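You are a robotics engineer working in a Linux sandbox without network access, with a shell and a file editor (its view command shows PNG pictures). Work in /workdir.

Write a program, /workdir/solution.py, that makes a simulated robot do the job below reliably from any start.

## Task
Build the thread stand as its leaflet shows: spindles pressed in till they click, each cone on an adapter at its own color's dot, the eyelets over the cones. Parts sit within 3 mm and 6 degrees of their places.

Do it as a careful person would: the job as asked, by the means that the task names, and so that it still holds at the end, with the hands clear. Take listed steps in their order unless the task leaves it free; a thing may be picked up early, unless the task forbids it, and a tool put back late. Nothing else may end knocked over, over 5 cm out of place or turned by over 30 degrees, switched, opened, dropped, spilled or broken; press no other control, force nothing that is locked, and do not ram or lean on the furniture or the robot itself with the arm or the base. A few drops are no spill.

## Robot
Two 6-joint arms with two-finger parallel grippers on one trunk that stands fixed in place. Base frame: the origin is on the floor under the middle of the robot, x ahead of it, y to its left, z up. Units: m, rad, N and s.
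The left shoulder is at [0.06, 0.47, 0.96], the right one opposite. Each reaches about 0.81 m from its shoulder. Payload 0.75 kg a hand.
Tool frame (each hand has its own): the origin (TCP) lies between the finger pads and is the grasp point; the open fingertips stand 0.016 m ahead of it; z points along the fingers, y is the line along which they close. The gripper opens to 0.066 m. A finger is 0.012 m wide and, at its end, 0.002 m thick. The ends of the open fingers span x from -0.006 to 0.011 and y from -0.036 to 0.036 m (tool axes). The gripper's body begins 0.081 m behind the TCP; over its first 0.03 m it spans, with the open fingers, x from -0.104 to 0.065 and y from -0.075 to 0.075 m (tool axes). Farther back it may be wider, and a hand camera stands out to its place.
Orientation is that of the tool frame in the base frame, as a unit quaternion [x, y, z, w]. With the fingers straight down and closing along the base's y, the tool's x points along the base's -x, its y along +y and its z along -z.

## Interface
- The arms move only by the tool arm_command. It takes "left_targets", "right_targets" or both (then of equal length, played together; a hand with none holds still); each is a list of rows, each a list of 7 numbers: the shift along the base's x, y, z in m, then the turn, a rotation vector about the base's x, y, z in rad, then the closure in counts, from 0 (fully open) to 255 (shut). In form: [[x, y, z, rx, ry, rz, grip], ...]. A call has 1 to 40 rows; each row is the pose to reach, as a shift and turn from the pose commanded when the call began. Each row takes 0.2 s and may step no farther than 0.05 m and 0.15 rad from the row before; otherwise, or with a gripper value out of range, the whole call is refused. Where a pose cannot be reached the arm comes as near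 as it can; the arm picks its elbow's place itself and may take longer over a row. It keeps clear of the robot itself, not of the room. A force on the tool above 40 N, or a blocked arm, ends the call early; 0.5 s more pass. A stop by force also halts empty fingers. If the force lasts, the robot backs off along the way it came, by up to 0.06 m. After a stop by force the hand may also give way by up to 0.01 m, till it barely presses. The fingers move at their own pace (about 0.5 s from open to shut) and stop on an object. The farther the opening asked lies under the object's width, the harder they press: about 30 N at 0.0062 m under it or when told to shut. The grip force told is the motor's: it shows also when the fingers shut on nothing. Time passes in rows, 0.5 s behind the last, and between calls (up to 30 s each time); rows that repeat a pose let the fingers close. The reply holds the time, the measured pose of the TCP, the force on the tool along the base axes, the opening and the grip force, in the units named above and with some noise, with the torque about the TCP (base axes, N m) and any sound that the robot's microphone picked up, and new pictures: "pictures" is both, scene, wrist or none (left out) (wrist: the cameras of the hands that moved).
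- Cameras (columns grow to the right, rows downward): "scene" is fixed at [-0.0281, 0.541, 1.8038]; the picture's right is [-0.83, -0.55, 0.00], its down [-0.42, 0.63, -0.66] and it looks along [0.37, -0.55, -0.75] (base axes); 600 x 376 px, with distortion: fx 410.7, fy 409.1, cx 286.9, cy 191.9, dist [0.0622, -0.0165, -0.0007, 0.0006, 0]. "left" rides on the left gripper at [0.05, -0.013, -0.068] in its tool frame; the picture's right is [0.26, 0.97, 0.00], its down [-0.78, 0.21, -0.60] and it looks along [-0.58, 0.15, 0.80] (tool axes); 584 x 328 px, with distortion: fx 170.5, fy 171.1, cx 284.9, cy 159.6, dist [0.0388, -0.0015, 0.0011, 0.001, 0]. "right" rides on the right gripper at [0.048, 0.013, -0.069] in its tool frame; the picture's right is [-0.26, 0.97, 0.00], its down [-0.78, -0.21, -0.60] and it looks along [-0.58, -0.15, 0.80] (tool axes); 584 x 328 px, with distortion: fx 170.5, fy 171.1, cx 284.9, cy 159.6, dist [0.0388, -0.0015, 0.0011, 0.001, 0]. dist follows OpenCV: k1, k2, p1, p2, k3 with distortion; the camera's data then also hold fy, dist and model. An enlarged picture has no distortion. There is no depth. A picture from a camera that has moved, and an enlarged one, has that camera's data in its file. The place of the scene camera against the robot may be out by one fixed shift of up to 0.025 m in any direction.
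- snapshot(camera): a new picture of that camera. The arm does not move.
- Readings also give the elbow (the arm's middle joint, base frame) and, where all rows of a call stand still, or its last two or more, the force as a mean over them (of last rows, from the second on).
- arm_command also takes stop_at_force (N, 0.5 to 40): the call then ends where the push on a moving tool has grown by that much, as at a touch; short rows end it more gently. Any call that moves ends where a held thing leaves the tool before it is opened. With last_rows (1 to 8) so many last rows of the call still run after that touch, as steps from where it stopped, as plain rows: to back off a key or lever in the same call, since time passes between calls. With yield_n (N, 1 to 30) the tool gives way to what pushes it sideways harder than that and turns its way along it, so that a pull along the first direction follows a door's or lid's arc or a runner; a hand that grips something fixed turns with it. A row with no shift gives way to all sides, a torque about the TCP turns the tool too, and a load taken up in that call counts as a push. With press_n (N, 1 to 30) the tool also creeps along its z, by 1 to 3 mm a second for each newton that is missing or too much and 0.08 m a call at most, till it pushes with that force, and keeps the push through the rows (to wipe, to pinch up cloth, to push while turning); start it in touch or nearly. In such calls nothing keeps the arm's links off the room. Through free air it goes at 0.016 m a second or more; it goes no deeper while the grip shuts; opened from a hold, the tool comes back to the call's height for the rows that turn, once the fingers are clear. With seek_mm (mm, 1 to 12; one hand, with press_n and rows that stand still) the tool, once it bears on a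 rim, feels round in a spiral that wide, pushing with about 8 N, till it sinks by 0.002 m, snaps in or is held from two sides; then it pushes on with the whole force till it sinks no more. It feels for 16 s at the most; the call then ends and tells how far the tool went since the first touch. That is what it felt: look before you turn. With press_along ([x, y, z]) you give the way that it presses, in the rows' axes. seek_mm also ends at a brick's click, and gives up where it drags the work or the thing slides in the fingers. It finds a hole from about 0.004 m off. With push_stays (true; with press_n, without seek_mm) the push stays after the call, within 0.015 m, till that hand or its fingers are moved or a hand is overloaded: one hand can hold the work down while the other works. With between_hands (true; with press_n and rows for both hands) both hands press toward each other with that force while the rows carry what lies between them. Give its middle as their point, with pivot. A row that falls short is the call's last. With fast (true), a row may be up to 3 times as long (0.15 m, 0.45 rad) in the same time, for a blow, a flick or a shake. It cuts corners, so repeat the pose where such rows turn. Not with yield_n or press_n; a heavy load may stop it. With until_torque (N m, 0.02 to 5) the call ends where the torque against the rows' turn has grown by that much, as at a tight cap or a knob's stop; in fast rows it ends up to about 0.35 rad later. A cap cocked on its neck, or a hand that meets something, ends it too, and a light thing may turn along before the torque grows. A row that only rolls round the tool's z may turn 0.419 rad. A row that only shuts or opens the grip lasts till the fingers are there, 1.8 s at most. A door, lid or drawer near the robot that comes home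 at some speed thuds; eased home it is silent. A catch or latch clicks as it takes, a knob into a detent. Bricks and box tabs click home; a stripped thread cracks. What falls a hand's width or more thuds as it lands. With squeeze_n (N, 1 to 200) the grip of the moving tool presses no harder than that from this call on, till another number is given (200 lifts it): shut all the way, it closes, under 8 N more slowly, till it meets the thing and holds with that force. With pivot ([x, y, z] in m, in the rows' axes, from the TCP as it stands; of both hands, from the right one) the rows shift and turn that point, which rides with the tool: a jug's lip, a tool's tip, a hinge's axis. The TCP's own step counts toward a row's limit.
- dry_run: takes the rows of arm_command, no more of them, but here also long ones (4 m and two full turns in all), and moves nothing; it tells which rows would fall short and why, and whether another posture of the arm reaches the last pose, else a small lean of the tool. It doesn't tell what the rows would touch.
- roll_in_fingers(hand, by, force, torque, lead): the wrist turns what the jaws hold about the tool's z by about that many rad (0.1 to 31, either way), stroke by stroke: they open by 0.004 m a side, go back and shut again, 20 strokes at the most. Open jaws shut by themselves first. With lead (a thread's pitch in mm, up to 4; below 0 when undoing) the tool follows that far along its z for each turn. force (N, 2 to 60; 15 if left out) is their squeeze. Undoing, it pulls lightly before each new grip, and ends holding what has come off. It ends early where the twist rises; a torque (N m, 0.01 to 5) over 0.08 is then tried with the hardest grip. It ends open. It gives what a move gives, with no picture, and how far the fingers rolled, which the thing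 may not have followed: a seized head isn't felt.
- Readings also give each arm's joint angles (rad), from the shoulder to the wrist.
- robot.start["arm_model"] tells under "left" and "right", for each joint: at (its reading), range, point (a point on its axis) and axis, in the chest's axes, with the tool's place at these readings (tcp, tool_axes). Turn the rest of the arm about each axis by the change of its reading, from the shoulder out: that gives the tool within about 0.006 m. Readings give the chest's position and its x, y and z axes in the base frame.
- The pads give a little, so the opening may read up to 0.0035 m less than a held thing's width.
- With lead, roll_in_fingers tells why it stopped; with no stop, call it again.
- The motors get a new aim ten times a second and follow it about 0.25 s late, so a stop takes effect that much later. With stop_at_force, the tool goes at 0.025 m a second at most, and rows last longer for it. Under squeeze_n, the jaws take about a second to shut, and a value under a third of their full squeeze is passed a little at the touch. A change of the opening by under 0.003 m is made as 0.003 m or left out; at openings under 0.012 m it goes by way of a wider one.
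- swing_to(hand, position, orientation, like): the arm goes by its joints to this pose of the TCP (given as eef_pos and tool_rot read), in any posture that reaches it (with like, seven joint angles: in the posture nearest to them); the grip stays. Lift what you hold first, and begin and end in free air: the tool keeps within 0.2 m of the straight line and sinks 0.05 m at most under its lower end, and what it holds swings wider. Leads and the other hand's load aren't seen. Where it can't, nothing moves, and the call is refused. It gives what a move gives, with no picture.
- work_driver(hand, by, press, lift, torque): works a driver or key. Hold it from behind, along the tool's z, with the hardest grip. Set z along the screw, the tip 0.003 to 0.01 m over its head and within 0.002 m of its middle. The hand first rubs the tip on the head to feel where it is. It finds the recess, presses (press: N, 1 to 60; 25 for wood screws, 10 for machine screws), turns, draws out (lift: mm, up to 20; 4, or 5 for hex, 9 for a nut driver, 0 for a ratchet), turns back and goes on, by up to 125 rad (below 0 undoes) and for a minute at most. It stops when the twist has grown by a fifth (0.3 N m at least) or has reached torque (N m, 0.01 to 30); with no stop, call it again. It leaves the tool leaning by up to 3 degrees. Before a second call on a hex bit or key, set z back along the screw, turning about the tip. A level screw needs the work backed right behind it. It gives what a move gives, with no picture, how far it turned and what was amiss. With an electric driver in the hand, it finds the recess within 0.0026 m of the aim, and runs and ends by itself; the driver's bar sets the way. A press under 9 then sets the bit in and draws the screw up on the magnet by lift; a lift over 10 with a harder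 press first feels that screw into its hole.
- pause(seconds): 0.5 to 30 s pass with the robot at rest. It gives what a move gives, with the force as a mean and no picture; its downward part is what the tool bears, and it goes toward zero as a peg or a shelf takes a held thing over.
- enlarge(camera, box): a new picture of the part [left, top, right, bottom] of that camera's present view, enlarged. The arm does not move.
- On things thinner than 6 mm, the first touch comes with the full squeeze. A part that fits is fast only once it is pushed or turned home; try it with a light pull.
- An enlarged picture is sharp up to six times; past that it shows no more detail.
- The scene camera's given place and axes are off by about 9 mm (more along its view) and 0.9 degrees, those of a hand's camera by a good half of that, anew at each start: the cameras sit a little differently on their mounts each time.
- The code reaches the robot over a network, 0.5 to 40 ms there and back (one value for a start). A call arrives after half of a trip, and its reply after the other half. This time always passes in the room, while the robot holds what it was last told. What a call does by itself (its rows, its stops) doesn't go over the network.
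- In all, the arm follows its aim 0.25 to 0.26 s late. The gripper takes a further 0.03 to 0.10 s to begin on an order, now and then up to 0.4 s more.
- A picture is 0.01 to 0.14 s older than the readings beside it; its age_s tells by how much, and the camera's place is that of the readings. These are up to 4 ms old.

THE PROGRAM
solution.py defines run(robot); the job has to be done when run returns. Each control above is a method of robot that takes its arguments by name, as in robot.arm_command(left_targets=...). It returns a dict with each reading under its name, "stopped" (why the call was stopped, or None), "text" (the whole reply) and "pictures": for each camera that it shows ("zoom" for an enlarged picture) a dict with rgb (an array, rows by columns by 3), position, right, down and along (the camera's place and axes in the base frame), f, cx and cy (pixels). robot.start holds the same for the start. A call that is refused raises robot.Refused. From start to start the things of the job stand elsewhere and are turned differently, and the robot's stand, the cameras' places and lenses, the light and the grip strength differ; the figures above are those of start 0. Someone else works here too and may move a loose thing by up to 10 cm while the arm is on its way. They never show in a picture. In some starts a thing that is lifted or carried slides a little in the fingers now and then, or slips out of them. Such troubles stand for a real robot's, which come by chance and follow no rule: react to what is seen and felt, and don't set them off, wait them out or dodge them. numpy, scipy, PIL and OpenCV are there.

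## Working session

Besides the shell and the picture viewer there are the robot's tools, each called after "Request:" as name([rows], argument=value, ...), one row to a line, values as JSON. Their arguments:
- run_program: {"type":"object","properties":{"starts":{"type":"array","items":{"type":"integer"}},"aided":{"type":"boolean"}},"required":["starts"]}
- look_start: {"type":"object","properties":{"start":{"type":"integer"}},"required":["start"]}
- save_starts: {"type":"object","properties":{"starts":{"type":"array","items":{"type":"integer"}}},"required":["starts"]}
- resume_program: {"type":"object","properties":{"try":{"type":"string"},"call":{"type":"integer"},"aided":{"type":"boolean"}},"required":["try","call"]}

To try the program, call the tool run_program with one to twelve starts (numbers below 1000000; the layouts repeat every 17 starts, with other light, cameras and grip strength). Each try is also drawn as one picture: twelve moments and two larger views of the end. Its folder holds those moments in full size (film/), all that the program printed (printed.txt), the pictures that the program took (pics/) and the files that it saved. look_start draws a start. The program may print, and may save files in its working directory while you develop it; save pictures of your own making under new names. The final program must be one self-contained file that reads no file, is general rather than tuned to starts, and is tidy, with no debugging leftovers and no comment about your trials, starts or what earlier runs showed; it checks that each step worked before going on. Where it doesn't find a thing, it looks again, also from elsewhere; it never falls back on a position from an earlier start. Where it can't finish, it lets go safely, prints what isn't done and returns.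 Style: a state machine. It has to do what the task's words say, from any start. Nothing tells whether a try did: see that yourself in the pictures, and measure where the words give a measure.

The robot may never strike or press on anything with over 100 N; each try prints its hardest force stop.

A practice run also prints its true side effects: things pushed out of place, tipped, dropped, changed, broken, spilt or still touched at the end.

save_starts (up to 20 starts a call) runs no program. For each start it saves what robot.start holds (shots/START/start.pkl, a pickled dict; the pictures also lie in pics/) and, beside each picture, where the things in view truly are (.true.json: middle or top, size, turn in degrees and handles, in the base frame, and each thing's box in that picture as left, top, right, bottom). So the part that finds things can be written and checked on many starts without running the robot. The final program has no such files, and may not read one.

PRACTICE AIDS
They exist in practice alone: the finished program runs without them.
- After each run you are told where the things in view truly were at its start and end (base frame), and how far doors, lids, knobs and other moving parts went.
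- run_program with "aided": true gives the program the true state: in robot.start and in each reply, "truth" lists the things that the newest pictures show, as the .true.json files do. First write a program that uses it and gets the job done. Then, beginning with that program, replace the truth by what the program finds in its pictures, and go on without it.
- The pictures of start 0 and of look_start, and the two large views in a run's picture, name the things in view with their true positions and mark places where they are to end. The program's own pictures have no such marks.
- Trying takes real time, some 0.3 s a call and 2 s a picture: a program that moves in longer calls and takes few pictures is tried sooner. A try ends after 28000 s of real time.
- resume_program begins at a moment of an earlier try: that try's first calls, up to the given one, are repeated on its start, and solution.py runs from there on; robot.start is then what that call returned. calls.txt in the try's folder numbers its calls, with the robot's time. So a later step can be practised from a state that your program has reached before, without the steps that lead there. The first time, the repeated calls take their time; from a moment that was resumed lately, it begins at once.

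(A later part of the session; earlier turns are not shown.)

```bash
cd /workdir/dev; cat bench.py
```

```text
from arm import *
from kinds import *
from itertools import permutations

# ---------------------------------------------------------------- keeping track of the table

SURE = 0.55
# The table's far left corner is for the chest of drawers: it is neither searched nor entered.
CORNER = Shape(grain=40.0).box(300, 500, 0, 250), shift(0.79, 0.63, TABLE)
SUPPORTS = {"base": PLATE_TOP, "rack": RACK_TOP}
HANDLED = (SPINDLE, ADAPTER, CONE, MAST, BAR)
RACKED = {"mast": [RACK_SLOT], "spindle": RACK_HOLES}
# How a spindle stands whose peg has caught in a hole: leaning till the rim of its flange bears.
ASKEW = [flat(0, 0, 0, yaw) @ pose(rot(EY * lean)) @ shift(z=FLANGE_RADIUS * np.tan(lean))
         for lean in np.array([7, 15, 24]) * DEG for yaw in np.arange(0, 360, 20) * DEG]


class Bench:
    """The robot's arms and cameras, and all that they have found on the table."""

    def __init__(self, robot):
        self.belief, self.things = Belief(), []
        self.arms = [Arm(self.belief, robot, side) for side in ("left", "right")]
        self.overview = Camera(self.belief, robot, "scene")
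        self.table_pixels, self.front, self.back, self.wall = None, 0.2, 0.9, -0.8
        self.give = 0.0  # how far the fingers may shove a small, light thing

    def other(self, arm):
        return self.arms[arm is self.arms[0]]

    def all(self, name):
        return [thing for thing in self.things if thing.kind.name == name and thing.present]

    def one(self, name):
        return next(iter(self.all(name)), None)

    def loose(self, name):
        return [thing for thing in self.all(name) if not thing.parent]

    def mislaid(self):
        """The kinds of the things that are no longer where they were, and of the parts that are missing."""
        return [kind for kind in KINDS.values() if any(thing.kind is kind and thing.misses for thing in self.things)
                or kind.shape in HANDLED and len(self.all(kind.name)) < kind.count]

    def complete(self):
        """Whether all that is to be handled, and all that is tall enough to be in the way, has been found."""
        return all(len(self.all(kind.name)) == kind.count for kind in KINDS.values()
                   if kind.shape in HANDLED or kind.shape.bounds[1][2] > 0.1)

    def obstacles(self, *but):
        """The solids to keep clear of, those that may have gone included."""
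        return [thing.solid for thing in self.things if thing not in but] + [CORNER]

    def solids(self, *but):
        return [thing.solid for thing in self.things if thing.present and thing not in but] + [CORNER]

    def blockers(self, camera, *but):
        """What may hide things from a camera; of its own arm, only the fingers are in front of it."""
        parts = [arm.body()[:1 if arm is camera.arm else None] for arm in self.arms]
        return self.solids(*but) + sum(parts, [])

    def calibrate_hand(self, arm):
        """Learn where the hand's camera sits from how it sees the open fingers."""
        tips = Thing(self.belief, Kind("fingers", fingers(arm.width), "black", least_cover=0.2), np.eye(4),
                     spread(0, 0), arm)
        ends = tips.corners[tips.kind.shape.vertices[:, 2] > 0]
        near = np.r_[ends, ends - arm.pose[:3, 2] * 0.025]
        return all([arm.camera.measure(arm.camera.take(points), tips, []) for points in (None, near)])

    def panorama(self):
        """One sharp picture of the whole table from the fixed camera."""
        camera = self.overview
        whole = camera.shoot()
        bare = (camera.develop(whole).likeness("table") > 0.5).astype(np.uint8)
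        self.table_pixels = np.argwhere(cv2.morphologyEx(bare, cv2.MORPH_OPEN, np.ones((3, 3))))[:, ::-1]
        self.find_table()
        ends = np.linspace(self.wall, 0.42, 7)
        tiles = [camera.shoot(box_corners((self.front, a, TABLE), (self.front + 0.33, b, TABLE + 0.05)))
                 for a, b in zip(ends, ends[1:])]
        region = box_corners((self.front - 0.03, self.wall, TABLE), (self.back, 0.42, TABLE + 0.25))
        return camera.develop(mosaic(whole, tiles, region))

    def find_table(self):
        """Where the table's edges and the wall at its right end are, by what is now known of the fixed camera."""
        self.overview.view.pose = self.overview.pose
        x, y, _ = self.overview.view.on_level(self.table_pixels, TABLE).T
        near = (x > 0.15) & (x < 1.0) & (y > -0.95) & (y < 0.4)
        if near.sum() > 200:
            self.front, self.back = np.percentile(x[near], (0.7, 99))
            self.wall = np.percentile(y[near & (x < 0.65)], 0.3)

    def in_view(self, camera, picture, thing):
        """The share of a thing that the picture should show, unless it is too small there to tell."""
        shape, T = thing.solid
        if shape.ball[1] * picture.f[0] < 12 * np.linalg.norm(thing.middle - picture.eye):
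            return 0.0
        return len(core_in_view(picture, shape, T, self.blockers(camera, thing))) / len(shape.core)

    def measure(self, camera, picture, thing):
        """Measure a thing; a poor fit doesn't bring back a loose part that was missed, as it may have been moved."""
        found = camera.measure(picture, thing, self.blockers(camera, thing))
        strayed = thing.misses and not thing.parent and thing.kind.shape in HANDLED
        if found and not (strayed and found.share < 0.62):
            thing.quality, thing.misses = max(thing.quality, found.share * found.cover), 0
        return found

    def track(self, camera, picture, thing, doubts, slides=()):
        """Measure a thing, and again allowing for each doubt or slide; such a fit counts if it is clearly better."""
        before, outcomes, still = self.belief.saved(), [], np.zeros(6)
        cases = [(still, 0), *((slide, doubts[0]) for slide in slides), *((still, doubt) for doubt in doubts)]
        for k, (step, doubt) in enumerate(cases):
            self.belief.restore(before)
            thing.nudge(step)
            thing.loosen(doubt)
            found = self.measure(camera, picture, thing)
            if found:
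                outcomes.append((merit(found) * found.share / (1.25 if k else 1), k, found, self.belief.saved()))
            if found and found.share > (0.88 if len(slides) else 0.7):
                break
        _, _, found, after = max(outcomes, default=(0, 0, None, self.belief.saved()))
        self.belief.restore(after)
        picture.pose = camera.pose
        return found

    def review(self, camera, picture, things):
        """Measure those that the picture should show, and count a miss for a loose one that is plainly not there."""
        shown = {thing: self.in_view(camera, picture, thing) for thing in things}
        due = sorted((thing for thing in things if shown[thing] > 0.35),
                     key=lambda thing: -thing.quality * thing.kind.shape.ball[1])
        before, outcomes = self.belief.saved(), []
        # The first one measured sets the view for the others; where many of them then fail, another goes first.
        for first in range(3):
            self.belief.restore(before)
            failed = [thing for thing in due[first:] + due[:first] if not self.measure(camera, picture, thing)]
            outcomes.append((sum(thing.quality for thing in failed), first, failed, self.belief.saved()))
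            if len(due) < first + 3 or sum(thing.quality > SURE for thing in failed) < 2:
                break
        _, _, failed, after = min(outcomes)
        self.belief.restore(after)
        picture.pose = camera.pose
        for thing in failed:
            if shown[thing] > 0.7 and not thing.parent:
                self.miss(thing)

    def miss(self, thing):
        thing.quality, thing.misses = 0.0, thing.misses + 1
        if thing.misses > 3 and thing.kind.name != "base":
            self.things.remove(thing)

    def study(self, camera, picture):
        self.review(camera, picture, self.things)
        self.look_for(camera, picture, KINDS.values())

    def look_for(self, camera, picture, kinds):
        """Look in a picture for those things of these kinds that are not known surely."""
        for kind in kinds:
            self.find_table()
            if kind.name in RACKED:
                self.look_in_rack(camera, picture, kind)
            if sum(thing.quality > SURE or bool(thing.parent) for thing in self.all(kind.name)) < kind.count:
                self.look_on_table(camera, picture, kind)

    def enter(self, camera, picture, kind, seen, guess):
        """Add a thing that has just been sighted; where that makes one too many, the least sure one gives way."""
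        thing = Thing(self.belief, kind, kind.settled(seen, guess), kind.doubt(guess, 0.04))
        found = camera.measure(picture, thing, self.blockers(camera), seen)
        if found:
            thing.quality = found.share * found.cover
            self.things.append(thing)
            alike = [other for other in self.things if other.kind is kind]
            if len(alike) > kind.count:
                unsure = [other for other in alike if other.misses or not other.parent]
                self.replace(min(unsure, key=lambda other: other.quality), thing)

    def replace(self, old, new):
        self.things.remove(old)
        for thing in self.things:
            if thing.parent is old:
                thing.parent = new

    def look_in_rack(self, camera, picture, kind):
        for rack in self.all("rack"):
            doubt = spread((2 * MM, 4 * MM, 0), (0.7 * DEG, 0.7 * DEG, 2 * DEG), rack.pose[:3, :3])
            for T in (rack.pose @ twin @ shift(*place) for twin in rack.kind.twins for place in RACKED[kind.name]):
                blockers = self.blockers(camera)
                if self.has_room(picture, kind, T, blockers, rack):
                    found = fit(picture, kind.shape, kind.paint, T, doubt, blockers, 1)
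                    if kind.matches(found) and self.has_room(picture, kind, found.pose, blockers, rack):
                        self.enter(camera, picture, kind, found.pose, T)

    def look_on_table(self, camera, picture, kind):
        """Explain the patches of a kind's colour that no known thing accounts for, the largest first."""
        known, spent = self.accounted_for(camera, picture, kind), ~picture.over(self.front, self.back, self.wall)
        for _ in range(2 * kind.count + 2):
            blob = self.largest_blob(picture, kind, ~(known | spent))
            if blob is None:
                return
            found, guess = self.explain(camera, picture, kind, blob, known)
            if found:
                self.enter(camera, picture, kind, found.pose, guess)
                known |= grown(picture.silhouette(kind.shape, found.pose), 2)
            else:
                spent |= blob

    def dot_colours(self, camera, picture):
        """The colours of the base's dots in the order of its holes, or None unless the picture leaves no doubt."""
        base = self.one("base")
        dots = apply(base.pose, DOTS)
        pixels = picture.project(dots)
        shown = picture.inside(pixels, 3) & ~hidden_by(self.blockers(camera, base), picture.eye, dots)
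        likeness = np.array([sample(picture.likeness(colour), pixels) for colour in COLOURS]) * shown
        order = max(permutations(range(4)), key=lambda order: likeness[order, range(4)].sum())
        return [COLOURS[k] for k in order] if (likeness[order, range(4)] > 0.15).sum() >= 3 else None

    def accounted_for(self, camera, picture, kind):
        """The pixels of known things, but for those on a flat top that look more like a thing of this kind."""
        known = np.zeros((picture.height, picture.width), bool)
        for thing in (thing for thing in self.things if thing.present):
            own = picture.silhouette(*thing.solid)
            if thing.kind.name in SUPPORTS and kind.shape in HANDLED:
                own &= picture.likeness(kind.paint) < np.maximum(picture.likeness(thing.kind.paint), 0.5)
            known |= grown(own, int(thing.kind.roughness * picture.f[0] / np.linalg.norm(thing.middle - picture.eye)))
        for solid in self.blockers(camera, *self.things):
            known |= picture.silhouette(*solid)
        return grown(known, 2)

    def largest_blob(self, picture, kind, free):
        """The largest patch of the kind's colour that could be a good part of such a thing."""
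        seeds = ((picture.likeness(kind.paint) > 0.5) & free).astype(np.uint8)
        _, labels, stats, middles = cv2.connectedComponentsWithStats(seeds)
        for k in 1 + np.argsort(-stats[1:, cv2.CC_STAT_AREA])[:12]:
            x, y, _ = picture.on_level(middles[k], TABLE + kind.shape.ball[0][2])[0]
            whole = picture.silhouette(kind.shape, shift(x, y) @ kind.rests[0]).sum()
            if stats[k, cv2.CC_STAT_AREA] > max(0.12 * whole, 25):
                return labels == k
        return None

    def in_holes(self, picture, kind, blob):
        """The poses of a spindle that is caught in one of the holes near a patch of the picture."""
        holes = [base.pose @ shift(*hole) for base in self.all("base") for hole in HOLES]
        holes += [rack.pose @ twin @ shift(*hole) for rack in self.all("rack") for twin in rack.kind.twins
                  for hole in RACK_HOLES]
        middle = np.argwhere(blob).mean(0)[::-1]
        return [hole @ askew for hole in holes for askew in ASKEW if kind.shape is SPINDLE
                and np.linalg.norm(picture.on_level(middle, hole[2, 3] + 0.02) - hole[:3, 3]) < 0.04]

    def levels(self, picture, kind, blob):
        """The heights of the tops on which a patch of the picture may lie."""
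        middle, levels = np.argwhere(blob).mean(0)[::-1], [TABLE]
        for name, top in SUPPORTS.items():
            for support in self.all(name) if kind.shape in HANDLED else []:
                point = picture.on_level(middle, TABLE + top + 0.012) - EZ * 0.014
                levels += [TABLE + top] if support.kind.shape.distance(apply(inv(support.pose), point)) < 0.01 else []
        return levels

    def explain(self, camera, picture, kind, blob, known):
        """The best fit of a resting thing of this kind to a patch of its colour, if any will do, and its guess."""
        blockers, fits = self.blockers(camera), [(0, 0, None, None)]
        for T in self.guesses(picture, kind, blob, known):
            if self.has_room(picture, kind, T, blockers) and spill(picture, kind, T, known) < kind.most_spill + 0.25:
                sideways = 0.002 + 0.06 * kind.shape.ball[1] + 2 * kind.roughness
                doubt = kind.doubt(T, sideways) + camera.level_doubt(T[:3, 3])
                found = fit(picture, kind.shape, kind.paint, T, doubt, blockers, 2)
                beside = spill(picture, kind, found.pose, known) / kind.most_spill
                if kind.matches(found) and beside < 1 and self.has_room(picture, kind, found.pose, blockers):
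                    usual = np.allclose(T[2], kind.rests[0][2])
                    fits.append((merit(found) * (1 - 0.4 * beside) * (4 + usual), len(fits), found, T))
        return max(fits)[2:]

    def guesses(self, picture, kind, blob, known):
        """For each top and for the holes, the few resting poses in which the thing accounts for most of its colour."""
        likeness, beyond = picture.likeness(kind.paint), ~picture.over(self.front, self.back, self.wall)
        hope = likeness * np.where(beyond, 1 - 0.7 * likeness.mean(where=beyond) if beyond.any() else 1, 1)
        hope = cv2.GaussianBlur(np.where(known, 0.4, hope).astype(np.float32), (0, 0), 1.5)
        hope[[0, -1]] = hope[:, [0, -1]] = 0.3
        tilts, guesses = kind.tilts + kind.leanings, []
        groups = [([T for tilt in tilts for T in placings(picture, kind, tilt, level, blob, hope)], 3 * len(tilts))
                  for level in self.levels(picture, kind, blob)] + [(self.in_holes(picture, kind, blob), 2)]
        for poses, count in ((np.array(poses), min(count, 8)) for poses, count in groups if poses):
            masks = (picture.silhouette(kind.shape, T) for T in poses)
            gains = [(hope[mask] - 0.4).sum() * (blob[mask].sum() > 0.08 * mask.sum()) for mask in masks]
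            gains = gains * (poses[:, 0, 3] > self.front)
            headings = poses[:, :2, 1] * (not kind.round)
            places = np.c_[poses[:, :2, 3] / kind.shape.ball[1], 2 * poses[:, :3, 2], headings]
            chosen = distinct(np.arange(len(poses)), places, gains, 0.5, count)
            guesses += [poses[k] for k in chosen if gains[k] > max(0.6 * gains.max(), 0)]
        if kind.symmetry == 1 and kind.most_yaw == np.pi:
            middles = [apply(T, kind.shape.core.mean(0)) for T in guesses]
            guesses += [flat(2 * x, 2 * y, 0, np.pi) @ T for T, (x, y, _) in zip(guesses, middles)]
        return guesses

    def has_room(self, picture, kind, T, blockers, *but):
        """Whether most of such a thing would be in plain view, and not inside another one."""
        core = apply(T, kind.shape.core)
        skins = {other.shape: 2 * other.roughness for other in KINDS.values()}
        return (len(core_in_view(picture, kind.shape, T, blockers)) > 0.5 * len(core)
                and all((shape.distance(apply(inv(S), core)) < skins.get(shape, 0) - 0.8 * MM).mean() < 0.2
                        for shape, S in self.solids(*but)))


def placings(picture, kind, tilt, level, blob, hope):
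    """Poses at rest with that tilt which put the thing onto the blob, and most of it onto hopeful pixels."""
    rng, rest = np.random.default_rng(0), shift(z=level - TABLE) @ kind.resting(tilt)
    turns, radius = bool(tilt % 180) or not kind.round, kind.shape.ball[1]
    core, n = apply(rest, kind.shape.core[::2]), 4000 if turns else 400
    rays, yaws = picture.rays(rng.choice(np.argwhere(blob)[:, ::-1], n)), rng.uniform(-1, 1, n) * kind.most_yaw * turns
    pinned = np.einsum("nij,nj->ni", turn(0, 1, yaws), rng.choice(core, n))
    offsets = picture.eye + rays * ((pinned[:, 2] - picture.eye[2]) / rays[:, 2])[:, None] - pinned
    tries = np.c_[offsets[:, :2], yaws]
    for stray in (0.12, 0.05, 0):
        points = core @ turn(0, 1, -tries[:, 2]) + tries[:, None] * (1, 1, 0)
        places = np.c_[tries[:, :2] / radius, np.cos(tries[:, 2]), np.sin(tries[:, 2])]
        best = distinct(tries, places, sample(hope, picture.project(points)).mean(1), 0.2, 16)
        jitter = rng.normal(size=(40, 1, 3)) * (radius, radius, turns) * stray
        tries = np.r_[best, (best + jitter).reshape(-1, 3)]
    return [flat(x, y, 0, yaw) @ rest for x, y, yaw in best]


def spill(picture, kind, T, known):
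    """How much that looks like the thing lies round it; a true sighting stands out from its surroundings."""
    own = picture.silhouette(kind.shape, T)
    ring = grown(own, 6) & ~grown(own, 2)
    alike = np.where(known | (kind.shape is not MAST), picture.likeness(kind.paint), picture.likeness(kind.sheen))
    return alike[ring].sum() / max(ring.sum(), 1)
```

```bash
cd /workdir/dev; cat job.py | head -330
```

```text
from plan import *
from enum import Enum, auto

# ---------------------------------------------------------------- the job

MOST_SETBACKS = 9
MOST_PECKS = 8
SHOVES = (0.0, 5 * MM, 10 * MM)
SEAT_TOLERANCE = np.array([2.5 * MM, 5 * DEG])
LOOKOUTS = {"left": (0.25, 0.05), "right": (-0.48, -0.3, -0.14)}
REST_POSTURES = {"left": [tucked(0.9), tucked(1.5), np.array([1.5, 0.3, 1.2, 0.0, 1.9, 0.0])],
                 "right": [tucked(0.0), tucked(0.3), tucked(0.6)]}


class State(Enum):
    CALIBRATE = auto()
    SURVEY = auto()
    NEXT_STEP = auto()
    PICK = auto()
    MAKE_ROOM = auto()
    HAND_OVER = auto()
    LINE_UP = auto()
    PRESS_HOME = auto()
    CHECK_SEAT = auto()
    RECOVER = auto()
    SET_DOWN = auto()
    FINISH = auto()
    END = auto()


class Setback(Exception):
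    """A move did not do what it was meant to."""


@dataclass(eq=False)
class Step:
    """One part to fit, and onto which earlier step's part (else the base)."""
    name: str
    host: "Step"
    seat: np.ndarray  # its pose on the host
    lead: float  # how far it slides on
    funnel: float  # how far off its line it is still guided on
    play: float  # how much it can tilt once it is home
    pushes: tuple  # the forces to try, in turn
    skirt: float = 0.0  # how far it comes down over its host before it is guided
    part: Thing = None

    @property
    def clicks(self):
        return self.name == "spindle"

    @property
    def true_seat(self):
        """Its pose on the base, with nothing askew."""
        return self.host.true_seat @ self.seat if self.host else self.seat

    def place(self, base):
        """Where its part is to end."""
        host = self.host
        return (base.pose if not host else host.part.pose if host.part else host.place(base)) @ self.seat


def leaflet_steps(colours):
    flange, shank = shift(z=FLANGE), SPINDLE_TOP - FLANGE
    spindles = [Step("spindle", None, shift(*hole), PEG, 1.2 * MM, 0.2 * DEG, (10, 15, 20, 24, 28, 31))
                for hole in HOLES]
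    adapters = [Step("adapter", spindle, flange, shank, 2.3 * MM, DEG, (4, 8, 12)) for spindle in spindles]
    cones = [Step(colour + " cone", spindle, flange, ADAPTER_TOP, 2.9 * MM, DEG, (4, 8), shank - ADAPTER_TOP)
             for colour, spindle in zip(colours, spindles)]
    mast = Step("mast", None, shift(*SOCKET_FLOOR), SOCKET_DEPTH, 1.9 * MM, 0.7 * DEG, (6, 12, 18, 24))
    bar = Step("bar", mast, shift(z=MAST_SHOULDER), MAST_TOP - MAST_SHOULDER, 1.5 * MM, DEG, (5, 10, 16, 22))
    return spindles + adapters + cones + [mast, bar]


class Builder:
    """The state machine; each state is the method of that name, and returns the next state."""

    def __init__(self, robot):
        self.bench, self.state, self.setbacks = Bench(robot), State.CALIBRATE, 0
        self.steps, self.step, self.part, self.twist = [], None, None, np.eye(4)

    def advance(self):
        try:
            self.state = getattr(self, self.state.name.lower())()
        except Exception as setback:  # A refused call or a failed computation is a setback like any other.
            print(f"{self.state.name.lower()}: {setback}")
            self.setbacks += 1
            self.state = State.RECOVER if self.setbacks < MOST_SETBACKS + 4 else State.END

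    # ---- states

    def calibrate(self):
        for arm in self.bench.arms:
            self.bench.calibrate_hand(arm)
            arm.travel([arm.posture, self.rest_posture(arm)])
        return State.SURVEY

    def survey(self):
        bench = self.bench
        for camera, picture in self.views():
            bench.study(camera, picture)
            if bench.one("base") and not self.steps:
                colours = bench.dot_colours(camera, picture)
                self.steps = leaflet_steps(colours) if colours else []
        if not (bench.one("base") and self.steps):
            raise Setback("the base and its dots are not to be seen")
        return self.onward()

    def next_step(self):
        self.step, self.part, self.setbacks = self.due, None, 0
        for arm in self.bench.arms:
            arm.clicked = False
        return State.PICK if self.step else State.FINISH

    def pick(self):
        self.part = next(filter(self.stands_in_hole, self.bench.loose(self.step.name)), None)
        if self.part:
            self.leave_on_seat()
            return self.onward()
        choice = self.best_pick()
        if not choice:
            return State.MAKE_ROOM
        self.part, arm, grip = choice
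        self.park(self.bench.other(arm))
        self.take_hold(arm, grip)
        self.glide(arm, shift(z=LIFT) @ arm.pose)
        self.bench.give = 0.0
        self.check_hold(arm)
        return self.onward()

    def make_room(self):
        """Turn to a tall part of a later step that stands in the way, to lay it aside; else shove a small thing."""
        bench, wanted = self.bench, self.bench.loose(self.due.name)
        hindrances = [(step, thing) for step in self.steps if step.name != self.due.name
                      for thing in bench.loose(step.name) if thing.middle[2] > TABLE + 0.03
                      and any(np.linalg.norm(thing.middle - part.middle) < 0.2 for part in wanted)]
        for give in SHOVES if self.step is self.due else ():
            bench.give = give
            if give and self.best_pick():
                return State.PICK
            for step, thing in hindrances:
                if self.best_pick(thing):
                    self.step = step
                    return State.PICK
        self.step, bench.give = self.due, 0.0
        raise Setback(f"no {self.step.name} is within sight and reach")

    def hand_over(self):
        giver, taker = self.holder, self.bench.other(self.holder)
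        option = self.plan(self.part).passing(giver, giver.grip)
        if not option.choice:
            return State.SET_DOWN
        meeting, grip = option.choice
        self.park(taker)
        self.go(giver, meeting @ giver.grip.pose)
        self.check_hold(giver)
        self.take_hold(taker, grip)
        self.let_go(giver)
        self.park(giver)
        self.check_hold(taker)
        return self.onward()

    def line_up(self):
        """Bring the part over its seat, and dab it down from just above until it goes on."""
        bench, arm, step = self.bench, self.holder, self.step
        self.twist = inv(self.target) @ self.plan(self.part).seating(arm.grip).choice
        self.go(arm, self.tool_over_seat(step.lead + step.skirt + HOVER))
        self.check_hold(arm)
        bench.review(arm.camera, arm.camera.take(), [bench.one("base")])
        if not bench.one("base"):
            raise Setback("the base is not where it was")
        self.sight(bench.overview)
        self.sight(arm.camera)
        if step.skirt:
            self.glide(arm, self.tool_over_seat(step.lead + step.skirt + HOVER / 2))
            self.glide(arm, self.tool_over_seat(step.lead + HOVER), free=False)
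        arm.clicked = False
        for peck in range(MOST_PECKS):
            aside = (rot(EZ * 2.4 * peck) @ EX)[:2] * 0.3 * step.funnel * peck ** 0.75
            self.poise(arm, aside)
            if self.dab(arm, aside):
                return State.PRESS_HOME
        raise Setback(f"the {step.name} does not go on")

    def press_home(self):
        """Slide the part on and push it home, harder and harder unless it slides in the fingers."""
        arm, step, give = self.fitter, self.step, 3 * MM
        if not arm.load:
            low_grip = step.clicks and self.plan(self.part).pressing().choice
            self.take_hold(arm, low_grip or arm.grip)
            self.check_hold(arm)
            if not self.is_on:
                self.glide(arm, shift(z=HOVER) @ arm.pose)
                return State.LINE_UP
            give = 12 * MM if low_grip else give
        lowest = arm.pose[2, 3] - max(self.height, 0) - give
        for _ in range(6):
            if arm.clicked or self.height < MM or not self.sink(arm, min(self.height, HOVER)):
                break
        for force in () if arm.clicked else step.pushes:
            posture = joints_for(arm.side, self.tool_over_seat(self.height))
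            if not arm.push(posture, self.target[:3, 3], -EZ * force) or arm.clicked or arm.pose[2, 3] < lowest:
                break
            if self.look(arm) and (self.height < 1.7 * MM and not step.clicks or self.off_line() > 4 * MM):
                break
        arm.relax()
        if not (arm.clicked or self.is_on):
            raise Setback(f"the {step.name} does not go on")
        if step.name == "bar":
            self.straighten(arm)
        self.leave_on_seat()
        self.let_go(arm)
        return State.CHECK_SEAT

    def check_seat(self):
        part, step = self.part, self.step
        part.quality = 0.0
        for camera in self.inspections():
            self.sight(camera)
            if part.quality and self.height_doubt < 0.8 * MM and self.is_home:
                break
        if not part.quality or self.height < -2 * SEAT_TOLERANCE[0]:
            part.put(step.seat @ self.twist, spread(MM, DEG), self.host)
            self.bench.miss(part)
            raise Setback(f"the {step.name} is not to be seen on its seat")
        if not self.is_home:
            raise Setback(f"the {step.name} is not home")
        part.put(step.seat, spread((0.3 * MM, 0.3 * MM, 0.2 * MM), step.play), self.host)
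        step.part = part
        return State.NEXT_STEP

    def recover(self):
        bench = self.bench
        if self.holder and self.holder.width < EMPTY:
            self.holder.load = None
            if bench.one("base") and self.off_line() < 8 * MM:
                self.leave_on_seat()
                self.come_clear(self.fitter)
                return State.CHECK_SEAT
            self.give_up_for_lost()
        for arm in sorted(bench.arms, key=lambda arm: arm is self.holder):
            self.come_clear(arm)
        if self.setbacks >= MOST_SETBACKS:
            return State.SET_DOWN if self.holder else State.FINISH
        if self.holder:
            bench.study(bench.overview, bench.panorama())
            fit_to_go_on = self.setbacks % 2 and bench.one("base") and self.sight_load(self.holder)
            return self.onward() if fit_to_go_on else State.SET_DOWN
        return State.SURVEY if self.setbacks > 1 or not self.step or bench.mislaid() else self.onward()

    def set_down(self):
        """Lay the part on the table, to be picked up afresh."""
        arm, part = self.holder, self.part
        self.park(self.bench.other(arm))
        place = self.plan(part).laying(arm, arm.grip, self.bench.loose(self.due.name)).choice
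        if place is None:
            raise Setback(f"there is no room to lay the {part.kind.name} down")
        self.go(arm, shift(z=LIFT) @ place @ inv(part.local))
        if arm.width < EMPTY:
            raise Setback(f"the {part.kind.name} has slipped out of the hand")
        self.sight_load(arm)
        self.glide(arm, shift(z=-MM) @ place @ inv(part.local), 0.006, free=False)
        part.put(place, part.kind.doubt(place, 5 * MM))
        self.let_go(arm)
        self.bench.study(arm.camera, arm.camera.take())
        self.step, self.part, self.setbacks = self.due, None, self.setbacks + 1
        return State.PICK if self.setbacks < MOST_SETBACKS else State.FINISH

    def finish(self):
        for arm in self.bench.arms:
            self.park(arm)
        return State.END

    # ---- where the part is, and where it is to go

    @property
    def holder(self):
        return next((arm for arm in self.bench.arms if arm.load), None)

    @property
    def due(self):
        return next((step for step in self.steps if not step.part), None)

    @property
    def host(self):
        return self.step.host.part if self.step.host else self.bench.one("base")

    @property
    def target(self):
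        return self.step.place(self.bench.one("base"))

    @property
    def fitter(self):
        return nearest_arm(self.bench, self.target)

    @property
    def height(self):
        return (inv(self.target) @ self.part.pose)[2, 3]

    @property
    def height_doubt(self):
        return self.bench.belief.relation(self.part, self.host)[1][2, 2] ** 0.5

    @property
    def is_on(self):
        """Whether the part has slid on too far to be merely standing on the rim."""
        return self.step.lead - self.height > min(self.step.lead / 4.5, 6 * MM) and self.off_line() < 4 * MM

    @property
    def is_home(self):
        """Whether the part sits in its place; a click that isn't heard is only trusted after further presses."""
        miss = gap(self.part.local, self.step.seat @ self.twist)
        miss[2] = max(miss[2], -miss[2] / 2)
        caught = not self.step.clicks or self.fitter.clicked or self.setbacks > 1 and self.height < 0.6 * MM
        plumb = self.step.name != "bar" or self.setbacks > 1 or self.lean > -1.5 * MM
        return caught and plumb and (np.linalg.norm(miss.reshape(2, 3), axis=1) < SEAT_TOLERANCE).all()

    @property
    def lean(self):
        """How far the part is behind its true place on the base."""
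        return (inv(self.bench.one("base").pose @ self.step.true_seat) @ self.part.pose)[0, 3]

    def off_line(self, aside=(0, 0)):
        """How far sideways the end that goes on first is off its line."""
        tip = EZ * -PEG if self.step.clicks else np.zeros(3)
        return np.linalg.norm(apply(inv(self.target) @ self.part.pose, tip)[:2] - aside)

    def stands_in_hole(self, part):
        """Whether a loose part is a spindle that stands about upright in this step's hole; it may be locked there."""
        T = inv(self.target) @ part.pose
```

```bash
cd /workdir/dev; cat job.py | tail -n +331
```

```text
        return self.step.clicks and np.linalg.norm(T[:3, 3]) < PEG and T[2, 2] > np.cos(10 * DEG)

    def tool_over_seat(self, height, aside=(0, 0)):
        return self.target @ shift(*aside, height) @ self.twist @ inv(self.part.local)

    def plan(self, part, *but):
        return Plan(self.bench, part, self.target, self.step.lead + self.step.skirt, *but)

    def best_pick(self, *but):
        """The part, arm and grip to go on with; a part that lies on the base may cover a seat, and goes first."""
        loose, base, option = self.bench.loose(self.step.name), self.bench.one("base"), NO_OPTION
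        dropped = [part for part in loose if between(*base.solid, *part.solid, 4 * MM) < 4 * MM]
        for parts in (dropped, [part for part in loose if part not in dropped]):
            for part in () if option.choice else parts:
                option = self.plan(part, *but).picking(option, aside=self.step is not self.due)
        return option.choice

    def onward(self):
        """The state that takes the job on from where the part is now."""
        if not self.step:
            return State.NEXT_STEP
        if self.part and self.part.parent and self.part.misses and not self.holder:
            self.give_up_for_lost()
        if not (self.part and self.part.parent):
            return State.PICK
        if not self.holder:
            return State.CHECK_SEAT if self.is_home else State.PRESS_HOME
        if self.step is not self.due:
            return State.SET_DOWN
        if self.holder is not self.fitter:
            return State.HAND_OVER
        return State.SET_DOWN if self.plan(self.part).seating(self.holder.grip).choice is None else State.LINE_UP

    def leave_on_seat(self):
        """Once it is let go, the part stays as high as it is or slides down."""
        half = np.clip(self.height, 0, self.step.lead) / 2
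        unsure = half + min(2 * self.height_doubt, 2 * MM) + (2 if self.step.clicks else 0.6) * MM
        doubt = spread((0.4 * MM, 0.4 * MM, unsure), 2 * DEG)
        self.part.put(self.step.seat @ self.twist @ shift(z=half), doubt, self.host)
        self.allow_for_touch()

    def allow_for_touch(self):
        """A touch may have shifted the base, and tilted the host within its play."""
        self.bench.one("base").loosen(spread((0.4 * MM, 0.4 * MM, 0), (0, 0, 0.2 * DEG)))
        if self.step.host:
            self.host.loosen(spread(0, self.step.host.play))

    def give_up_for_lost(self):
        self.bench.things = [thing for thing in self.bench.things if thing is not self.part]
        self.part = None

    # ---- moves

    def go(self, arm, goal):
        """Travel to a tool pose or a posture, round whatever is in the way."""
        goal = joints_for(arm.side, goal) if goal.ndim == 2 else goal
        way = route(self.bench, arm, goal) if np.isfinite(strain(goal)) else None
        if way is None:
            raise Setback(f"there is no free way for the {arm.side} hand")
        if not arm.travel(way):
            raise Setback(f"the {arm.side} hand was stopped on its way")

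    def glide(self, arm, goal, step=0.012, free=True):
        if not arm.glide(goal, step, free):
            raise Setback(f"the {arm.side} hand was stopped")

    def poise(self, arm, aside):
        """Bring the part to just over its seat, or a little aside of that, stroke by stroke."""
        held_up = 0
        for leeway in np.array([0.4, 0.5, 0.55, 0.65, 0.8, 1.0]) * self.step.funnel:
            goal = self.tool_over_seat(self.step.lead + 3 * MM, aside)
            arrived = np.linalg.norm(gap(goal, arm.pose)[:3]) < 2 * HOVER and arm.come_down(goal)
            held_up = held_up + 1 if arm.pose[2, 3] - goal[2, 3] > 4 * MM else 0
            if not arrived or held_up > 2:
                raise Setback(f"the {self.step.name} cannot be brought over its seat")
            if not self.look(arm):
                raise Setback(f"the {self.step.name} is not in the hand as it was")
            if self.off_line(aside) < leeway:
                return

    def dab(self, arm, aside):
        """Lower the part until it goes on, or is held up and slides off its line; tells whether it is on."""
        step = self.step
        for depth in np.array([5, 6, 6, 6]) * MM:
            went_down = self.sink(arm, depth)
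            self.allow_for_touch()
            if arm.clicked or self.look(arm) and self.is_on:
                return True
            if not went_down and min(self.off_line(), self.off_line(aside)) > step.funnel + 0.3 * MM:
                return False
        return step.clicks and self.height < step.lead - MM

    def straighten(self, arm):
        """The mast has play in its socket and, under the bar, stays tipped forward if left so; draw it upright."""
        for back in np.array([1, 2.2, 3.4]) * MM:
            upright = self.bench.one("base").pose @ self.step.true_seat @ shift(x=back, z=-MM)
            self.glide(arm, upright @ inv(self.part.local), free=False)
            self.allow_for_touch()
            self.sight(self.bench.overview)
            if self.lean > -0.5 * MM:
                return

    def sink(self, arm, depth):
        """Aim the hand that much lower; tells whether it went, or was held up."""
        level = arm.pose[2, 3]
        if not arm.sink(depth):
            raise Setback(f"the {arm.side} hand was stopped")
        return level - arm.pose[2, 3] > 0.45 * depth

    def rest_posture(self, arm):
        """The posture at rest that hides least of the table from the fixed camera."""
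        table = np.array([(x, y, TABLE) for x in np.arange(0.3, 0.7, 0.04) for y in np.arange(-0.68, 0.42, 0.04)])
        eye = self.bench.overview.pose[:3, 3]
        return min(REST_POSTURES[arm.side], key=lambda q: hidden_by(arm.body(q), eye, table, 0.005).sum() // 4)

    def park(self, arm):
        rest = self.rest_posture(arm)
        if sweep(arm.posture, rest) > 0.05:
            self.go(arm, rest)

    def come_clear(self, arm):
        """Lift the load off whatever it is close to, or draw the empty hand back from it."""
        if not arm.load and arm.closure == SHUT and arm.width > EMPTY:
            arm.open_to(arm.width + 0.012)
        for _ in range(4):
            goal = shift(z=0.025) @ arm.pose if arm.load else arm.pose @ shift(z=-0.025)
            crowded = space_for(self.bench, arm).crowding(laden(arm, arm.posture), ON_THE_WAY) > 0.5
            if crowded and np.isfinite(strain(joints_for(arm.side, goal))):
                arm.glide(goal, free=False)

    def take_hold(self, arm, grip):
        bench, part, camera = self.bench, self.part, arm.camera
        self.go(arm, part.pose @ grip.pose @ shift(z=-STAND_OFF))
        arm.open_to(grip.opening)
        picture = camera.take()
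        landmarks = [thing for thing in bench.things if thing is not part and thing.kind.roughness < MM]
        bench.review(camera, picture, landmarks)
        nudges = [self.holder.slip_doubt(4) if self.holder else spread(2 * MM, 8 * DEG) if part.parent
                  else part.kind.doubt(part.pose, 5 * MM) + spread(0, DEG)]
        self.find_again(camera, picture, nudges)
        space, stages = space_for(bench, arm, part), backing(arm.side, part.pose @ grip.pose, grip.opening)
        if any(space.crowding(parts, AT_WORK * (0, 1)) >= 1 for parts in stages):
            raise Setback(f"there is no room to grip the {part.kind.name}")
        self.glide(arm, part.pose @ grip.pose @ shift(z=-0.024))
        self.find_again(camera, camera.take(part.corners), nudges)
        for _ in range(3):
            self.glide(arm, part.pose @ grip.pose, 0.006)
            if np.linalg.norm(gap(arm.pose, part.pose @ grip.pose)[:3]) < 2 * MM:
                break
        held = inv(arm.pose) @ part.pose
        arm.open_to(0)
        if not max(grip.width - 4.5 * MM, EMPTY) < arm.width < grip.width + 2 * MM:
            raise Setback(f"the fingers closed to {arm.width / MM:.1f} mm")
        held[:3, 3] -= EY * apply(held @ grip.pose, (PAD_MIDDLE, 0, 0.006))[1]
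        part.put(held, spread(0, 0), arm)
        arm.load, arm.grip = part, grip
        part.loosen(arm.slip_doubt())

    def let_go(self, arm):
        arm.load = None
        arm.open_to(arm.grip.opening)
        self.glide(arm, arm.pose @ shift(z=-STAND_OFF))

    # ---- looks

    def views(self):
        """Pictures of the whole table from the fixed camera, then of its parts from the hands; elsewhere each time."""
        bench = self.bench
        for arm in bench.arms:
            self.park(arm)
        yield bench.overview, bench.panorama()
        stray = rot(EZ * 2.4 * self.setbacks) @ EX * 0.06 * bool(self.setbacks)
        for arm in bench.arms:
            arm.open_to(OPEN)
            for y in LOOKOUTS[arm.side]:
                point = np.array([bench.front + 0.11, y, TABLE]) + stray
                if self.look_from_above(arm, point):
                    yield arm.camera, arm.camera.take(box_corners(point - (0.11, 0.17, 0), point + (0.17, 0.17, 0)))
                    if not bench.complete():
                        yield arm.camera, arm.camera.take()
            self.park(arm)

    def inspections(self):
        """The cameras to look at the seat with, each as soon as it is in place."""
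        arm = self.fitter
        yield arm.camera
        yield self.bench.overview
        if self.look_from_above(arm, self.part.middle):
            yield arm.camera
        self.park(arm)
        yield self.bench.overview

    def look_from_above(self, arm, point):
        posture = lookout(space_for(self.bench, arm), arm, point)
        if posture is not None:
            self.go(arm, posture)
        return posture is not None

    def find_again(self, camera, picture, doubts):
        """Measure the part that is about to be gripped, and look for whatever has gone from its place."""
        bench, part = self.bench, self.part
        found = bench.track(camera, picture, part, doubts)
        if not (found or self.holder):
            bench.miss(part)
        bench.look_for(camera, picture, bench.mislaid())
        if not found:
            raise Setback(f"the {part.kind.name} is not where it was")

    def sight_load(self, arm):
        """Measure how the load sits between the fingers, unless they hide it; tells whether all is well."""
        part, camera, slips = arm.load, arm.camera, [arm.slip_doubt(times) for times in (2, 4, 8)]
        downhill = unit(-arm.pose[2, :3] * (1, 0, 1))
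        slides = [np.r_[downhill * length * MM, 0, 0, 0] for length in (7, 14, 21, 29)]
        for points in (np.r_[part.corners, part.corners - EZ * 0.012], None):
            picture = camera.take(points)
            hidden = self.bench.in_view(camera, picture, part) < 0.1
            if self.bench.track(camera, picture, part, slips, slides):
                arm.grip = arm.grip._replace(pose=inv(part.local))
                return True
        return hidden

    def check_hold(self, arm):
        if arm.width < EMPTY or not self.sight_load(arm):
            raise Setback(f"the {self.part.kind.name} is not in the hand as it was")

    def look(self, arm):
        """Sight the seat from the hand, and from the fixed camera too if that leaves the part's height in doubt."""
        seen = self.sight(arm.camera)
        if seen and self.height_doubt > 0.9 * MM:
            self.sight(self.bench.overview)
        return seen

    def sight(self, camera):
        """Measure the part and what it goes on in one picture; tells whether the part was seen."""
        bench, mouth = self.bench, apply(self.target, EZ * self.step.lead)
        picture = camera.take(np.r_[self.part.corners, box_corners(mouth - (0.04, 0.05, 0), mouth + (0.04, 0.05, 0))])
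        for thing in dict.fromkeys((bench.one("base"), self.host)):
            if bench.in_view(camera, picture, thing) > 0.1:
                bench.measure(camera, picture, thing)
        slip = self.holder.slip_doubt(2) if self.holder else spread(MM, 1.5 * DEG)
        slips = [slip] if camera.arm or not self.part.kind.round else []
        return bench.in_view(camera, picture, self.part) > 0.1 and bench.track(camera, picture, self.part, slips)


def run(robot):
    builder = Builder(robot)
    while builder.state is not State.END:
        builder.advance()
    undone = [step.name for step in builder.steps if not step.part] if builder.steps else ["everything"]
    print("not fitted: " + ", ".join(undone) if undone else "the thread stand is built")
```

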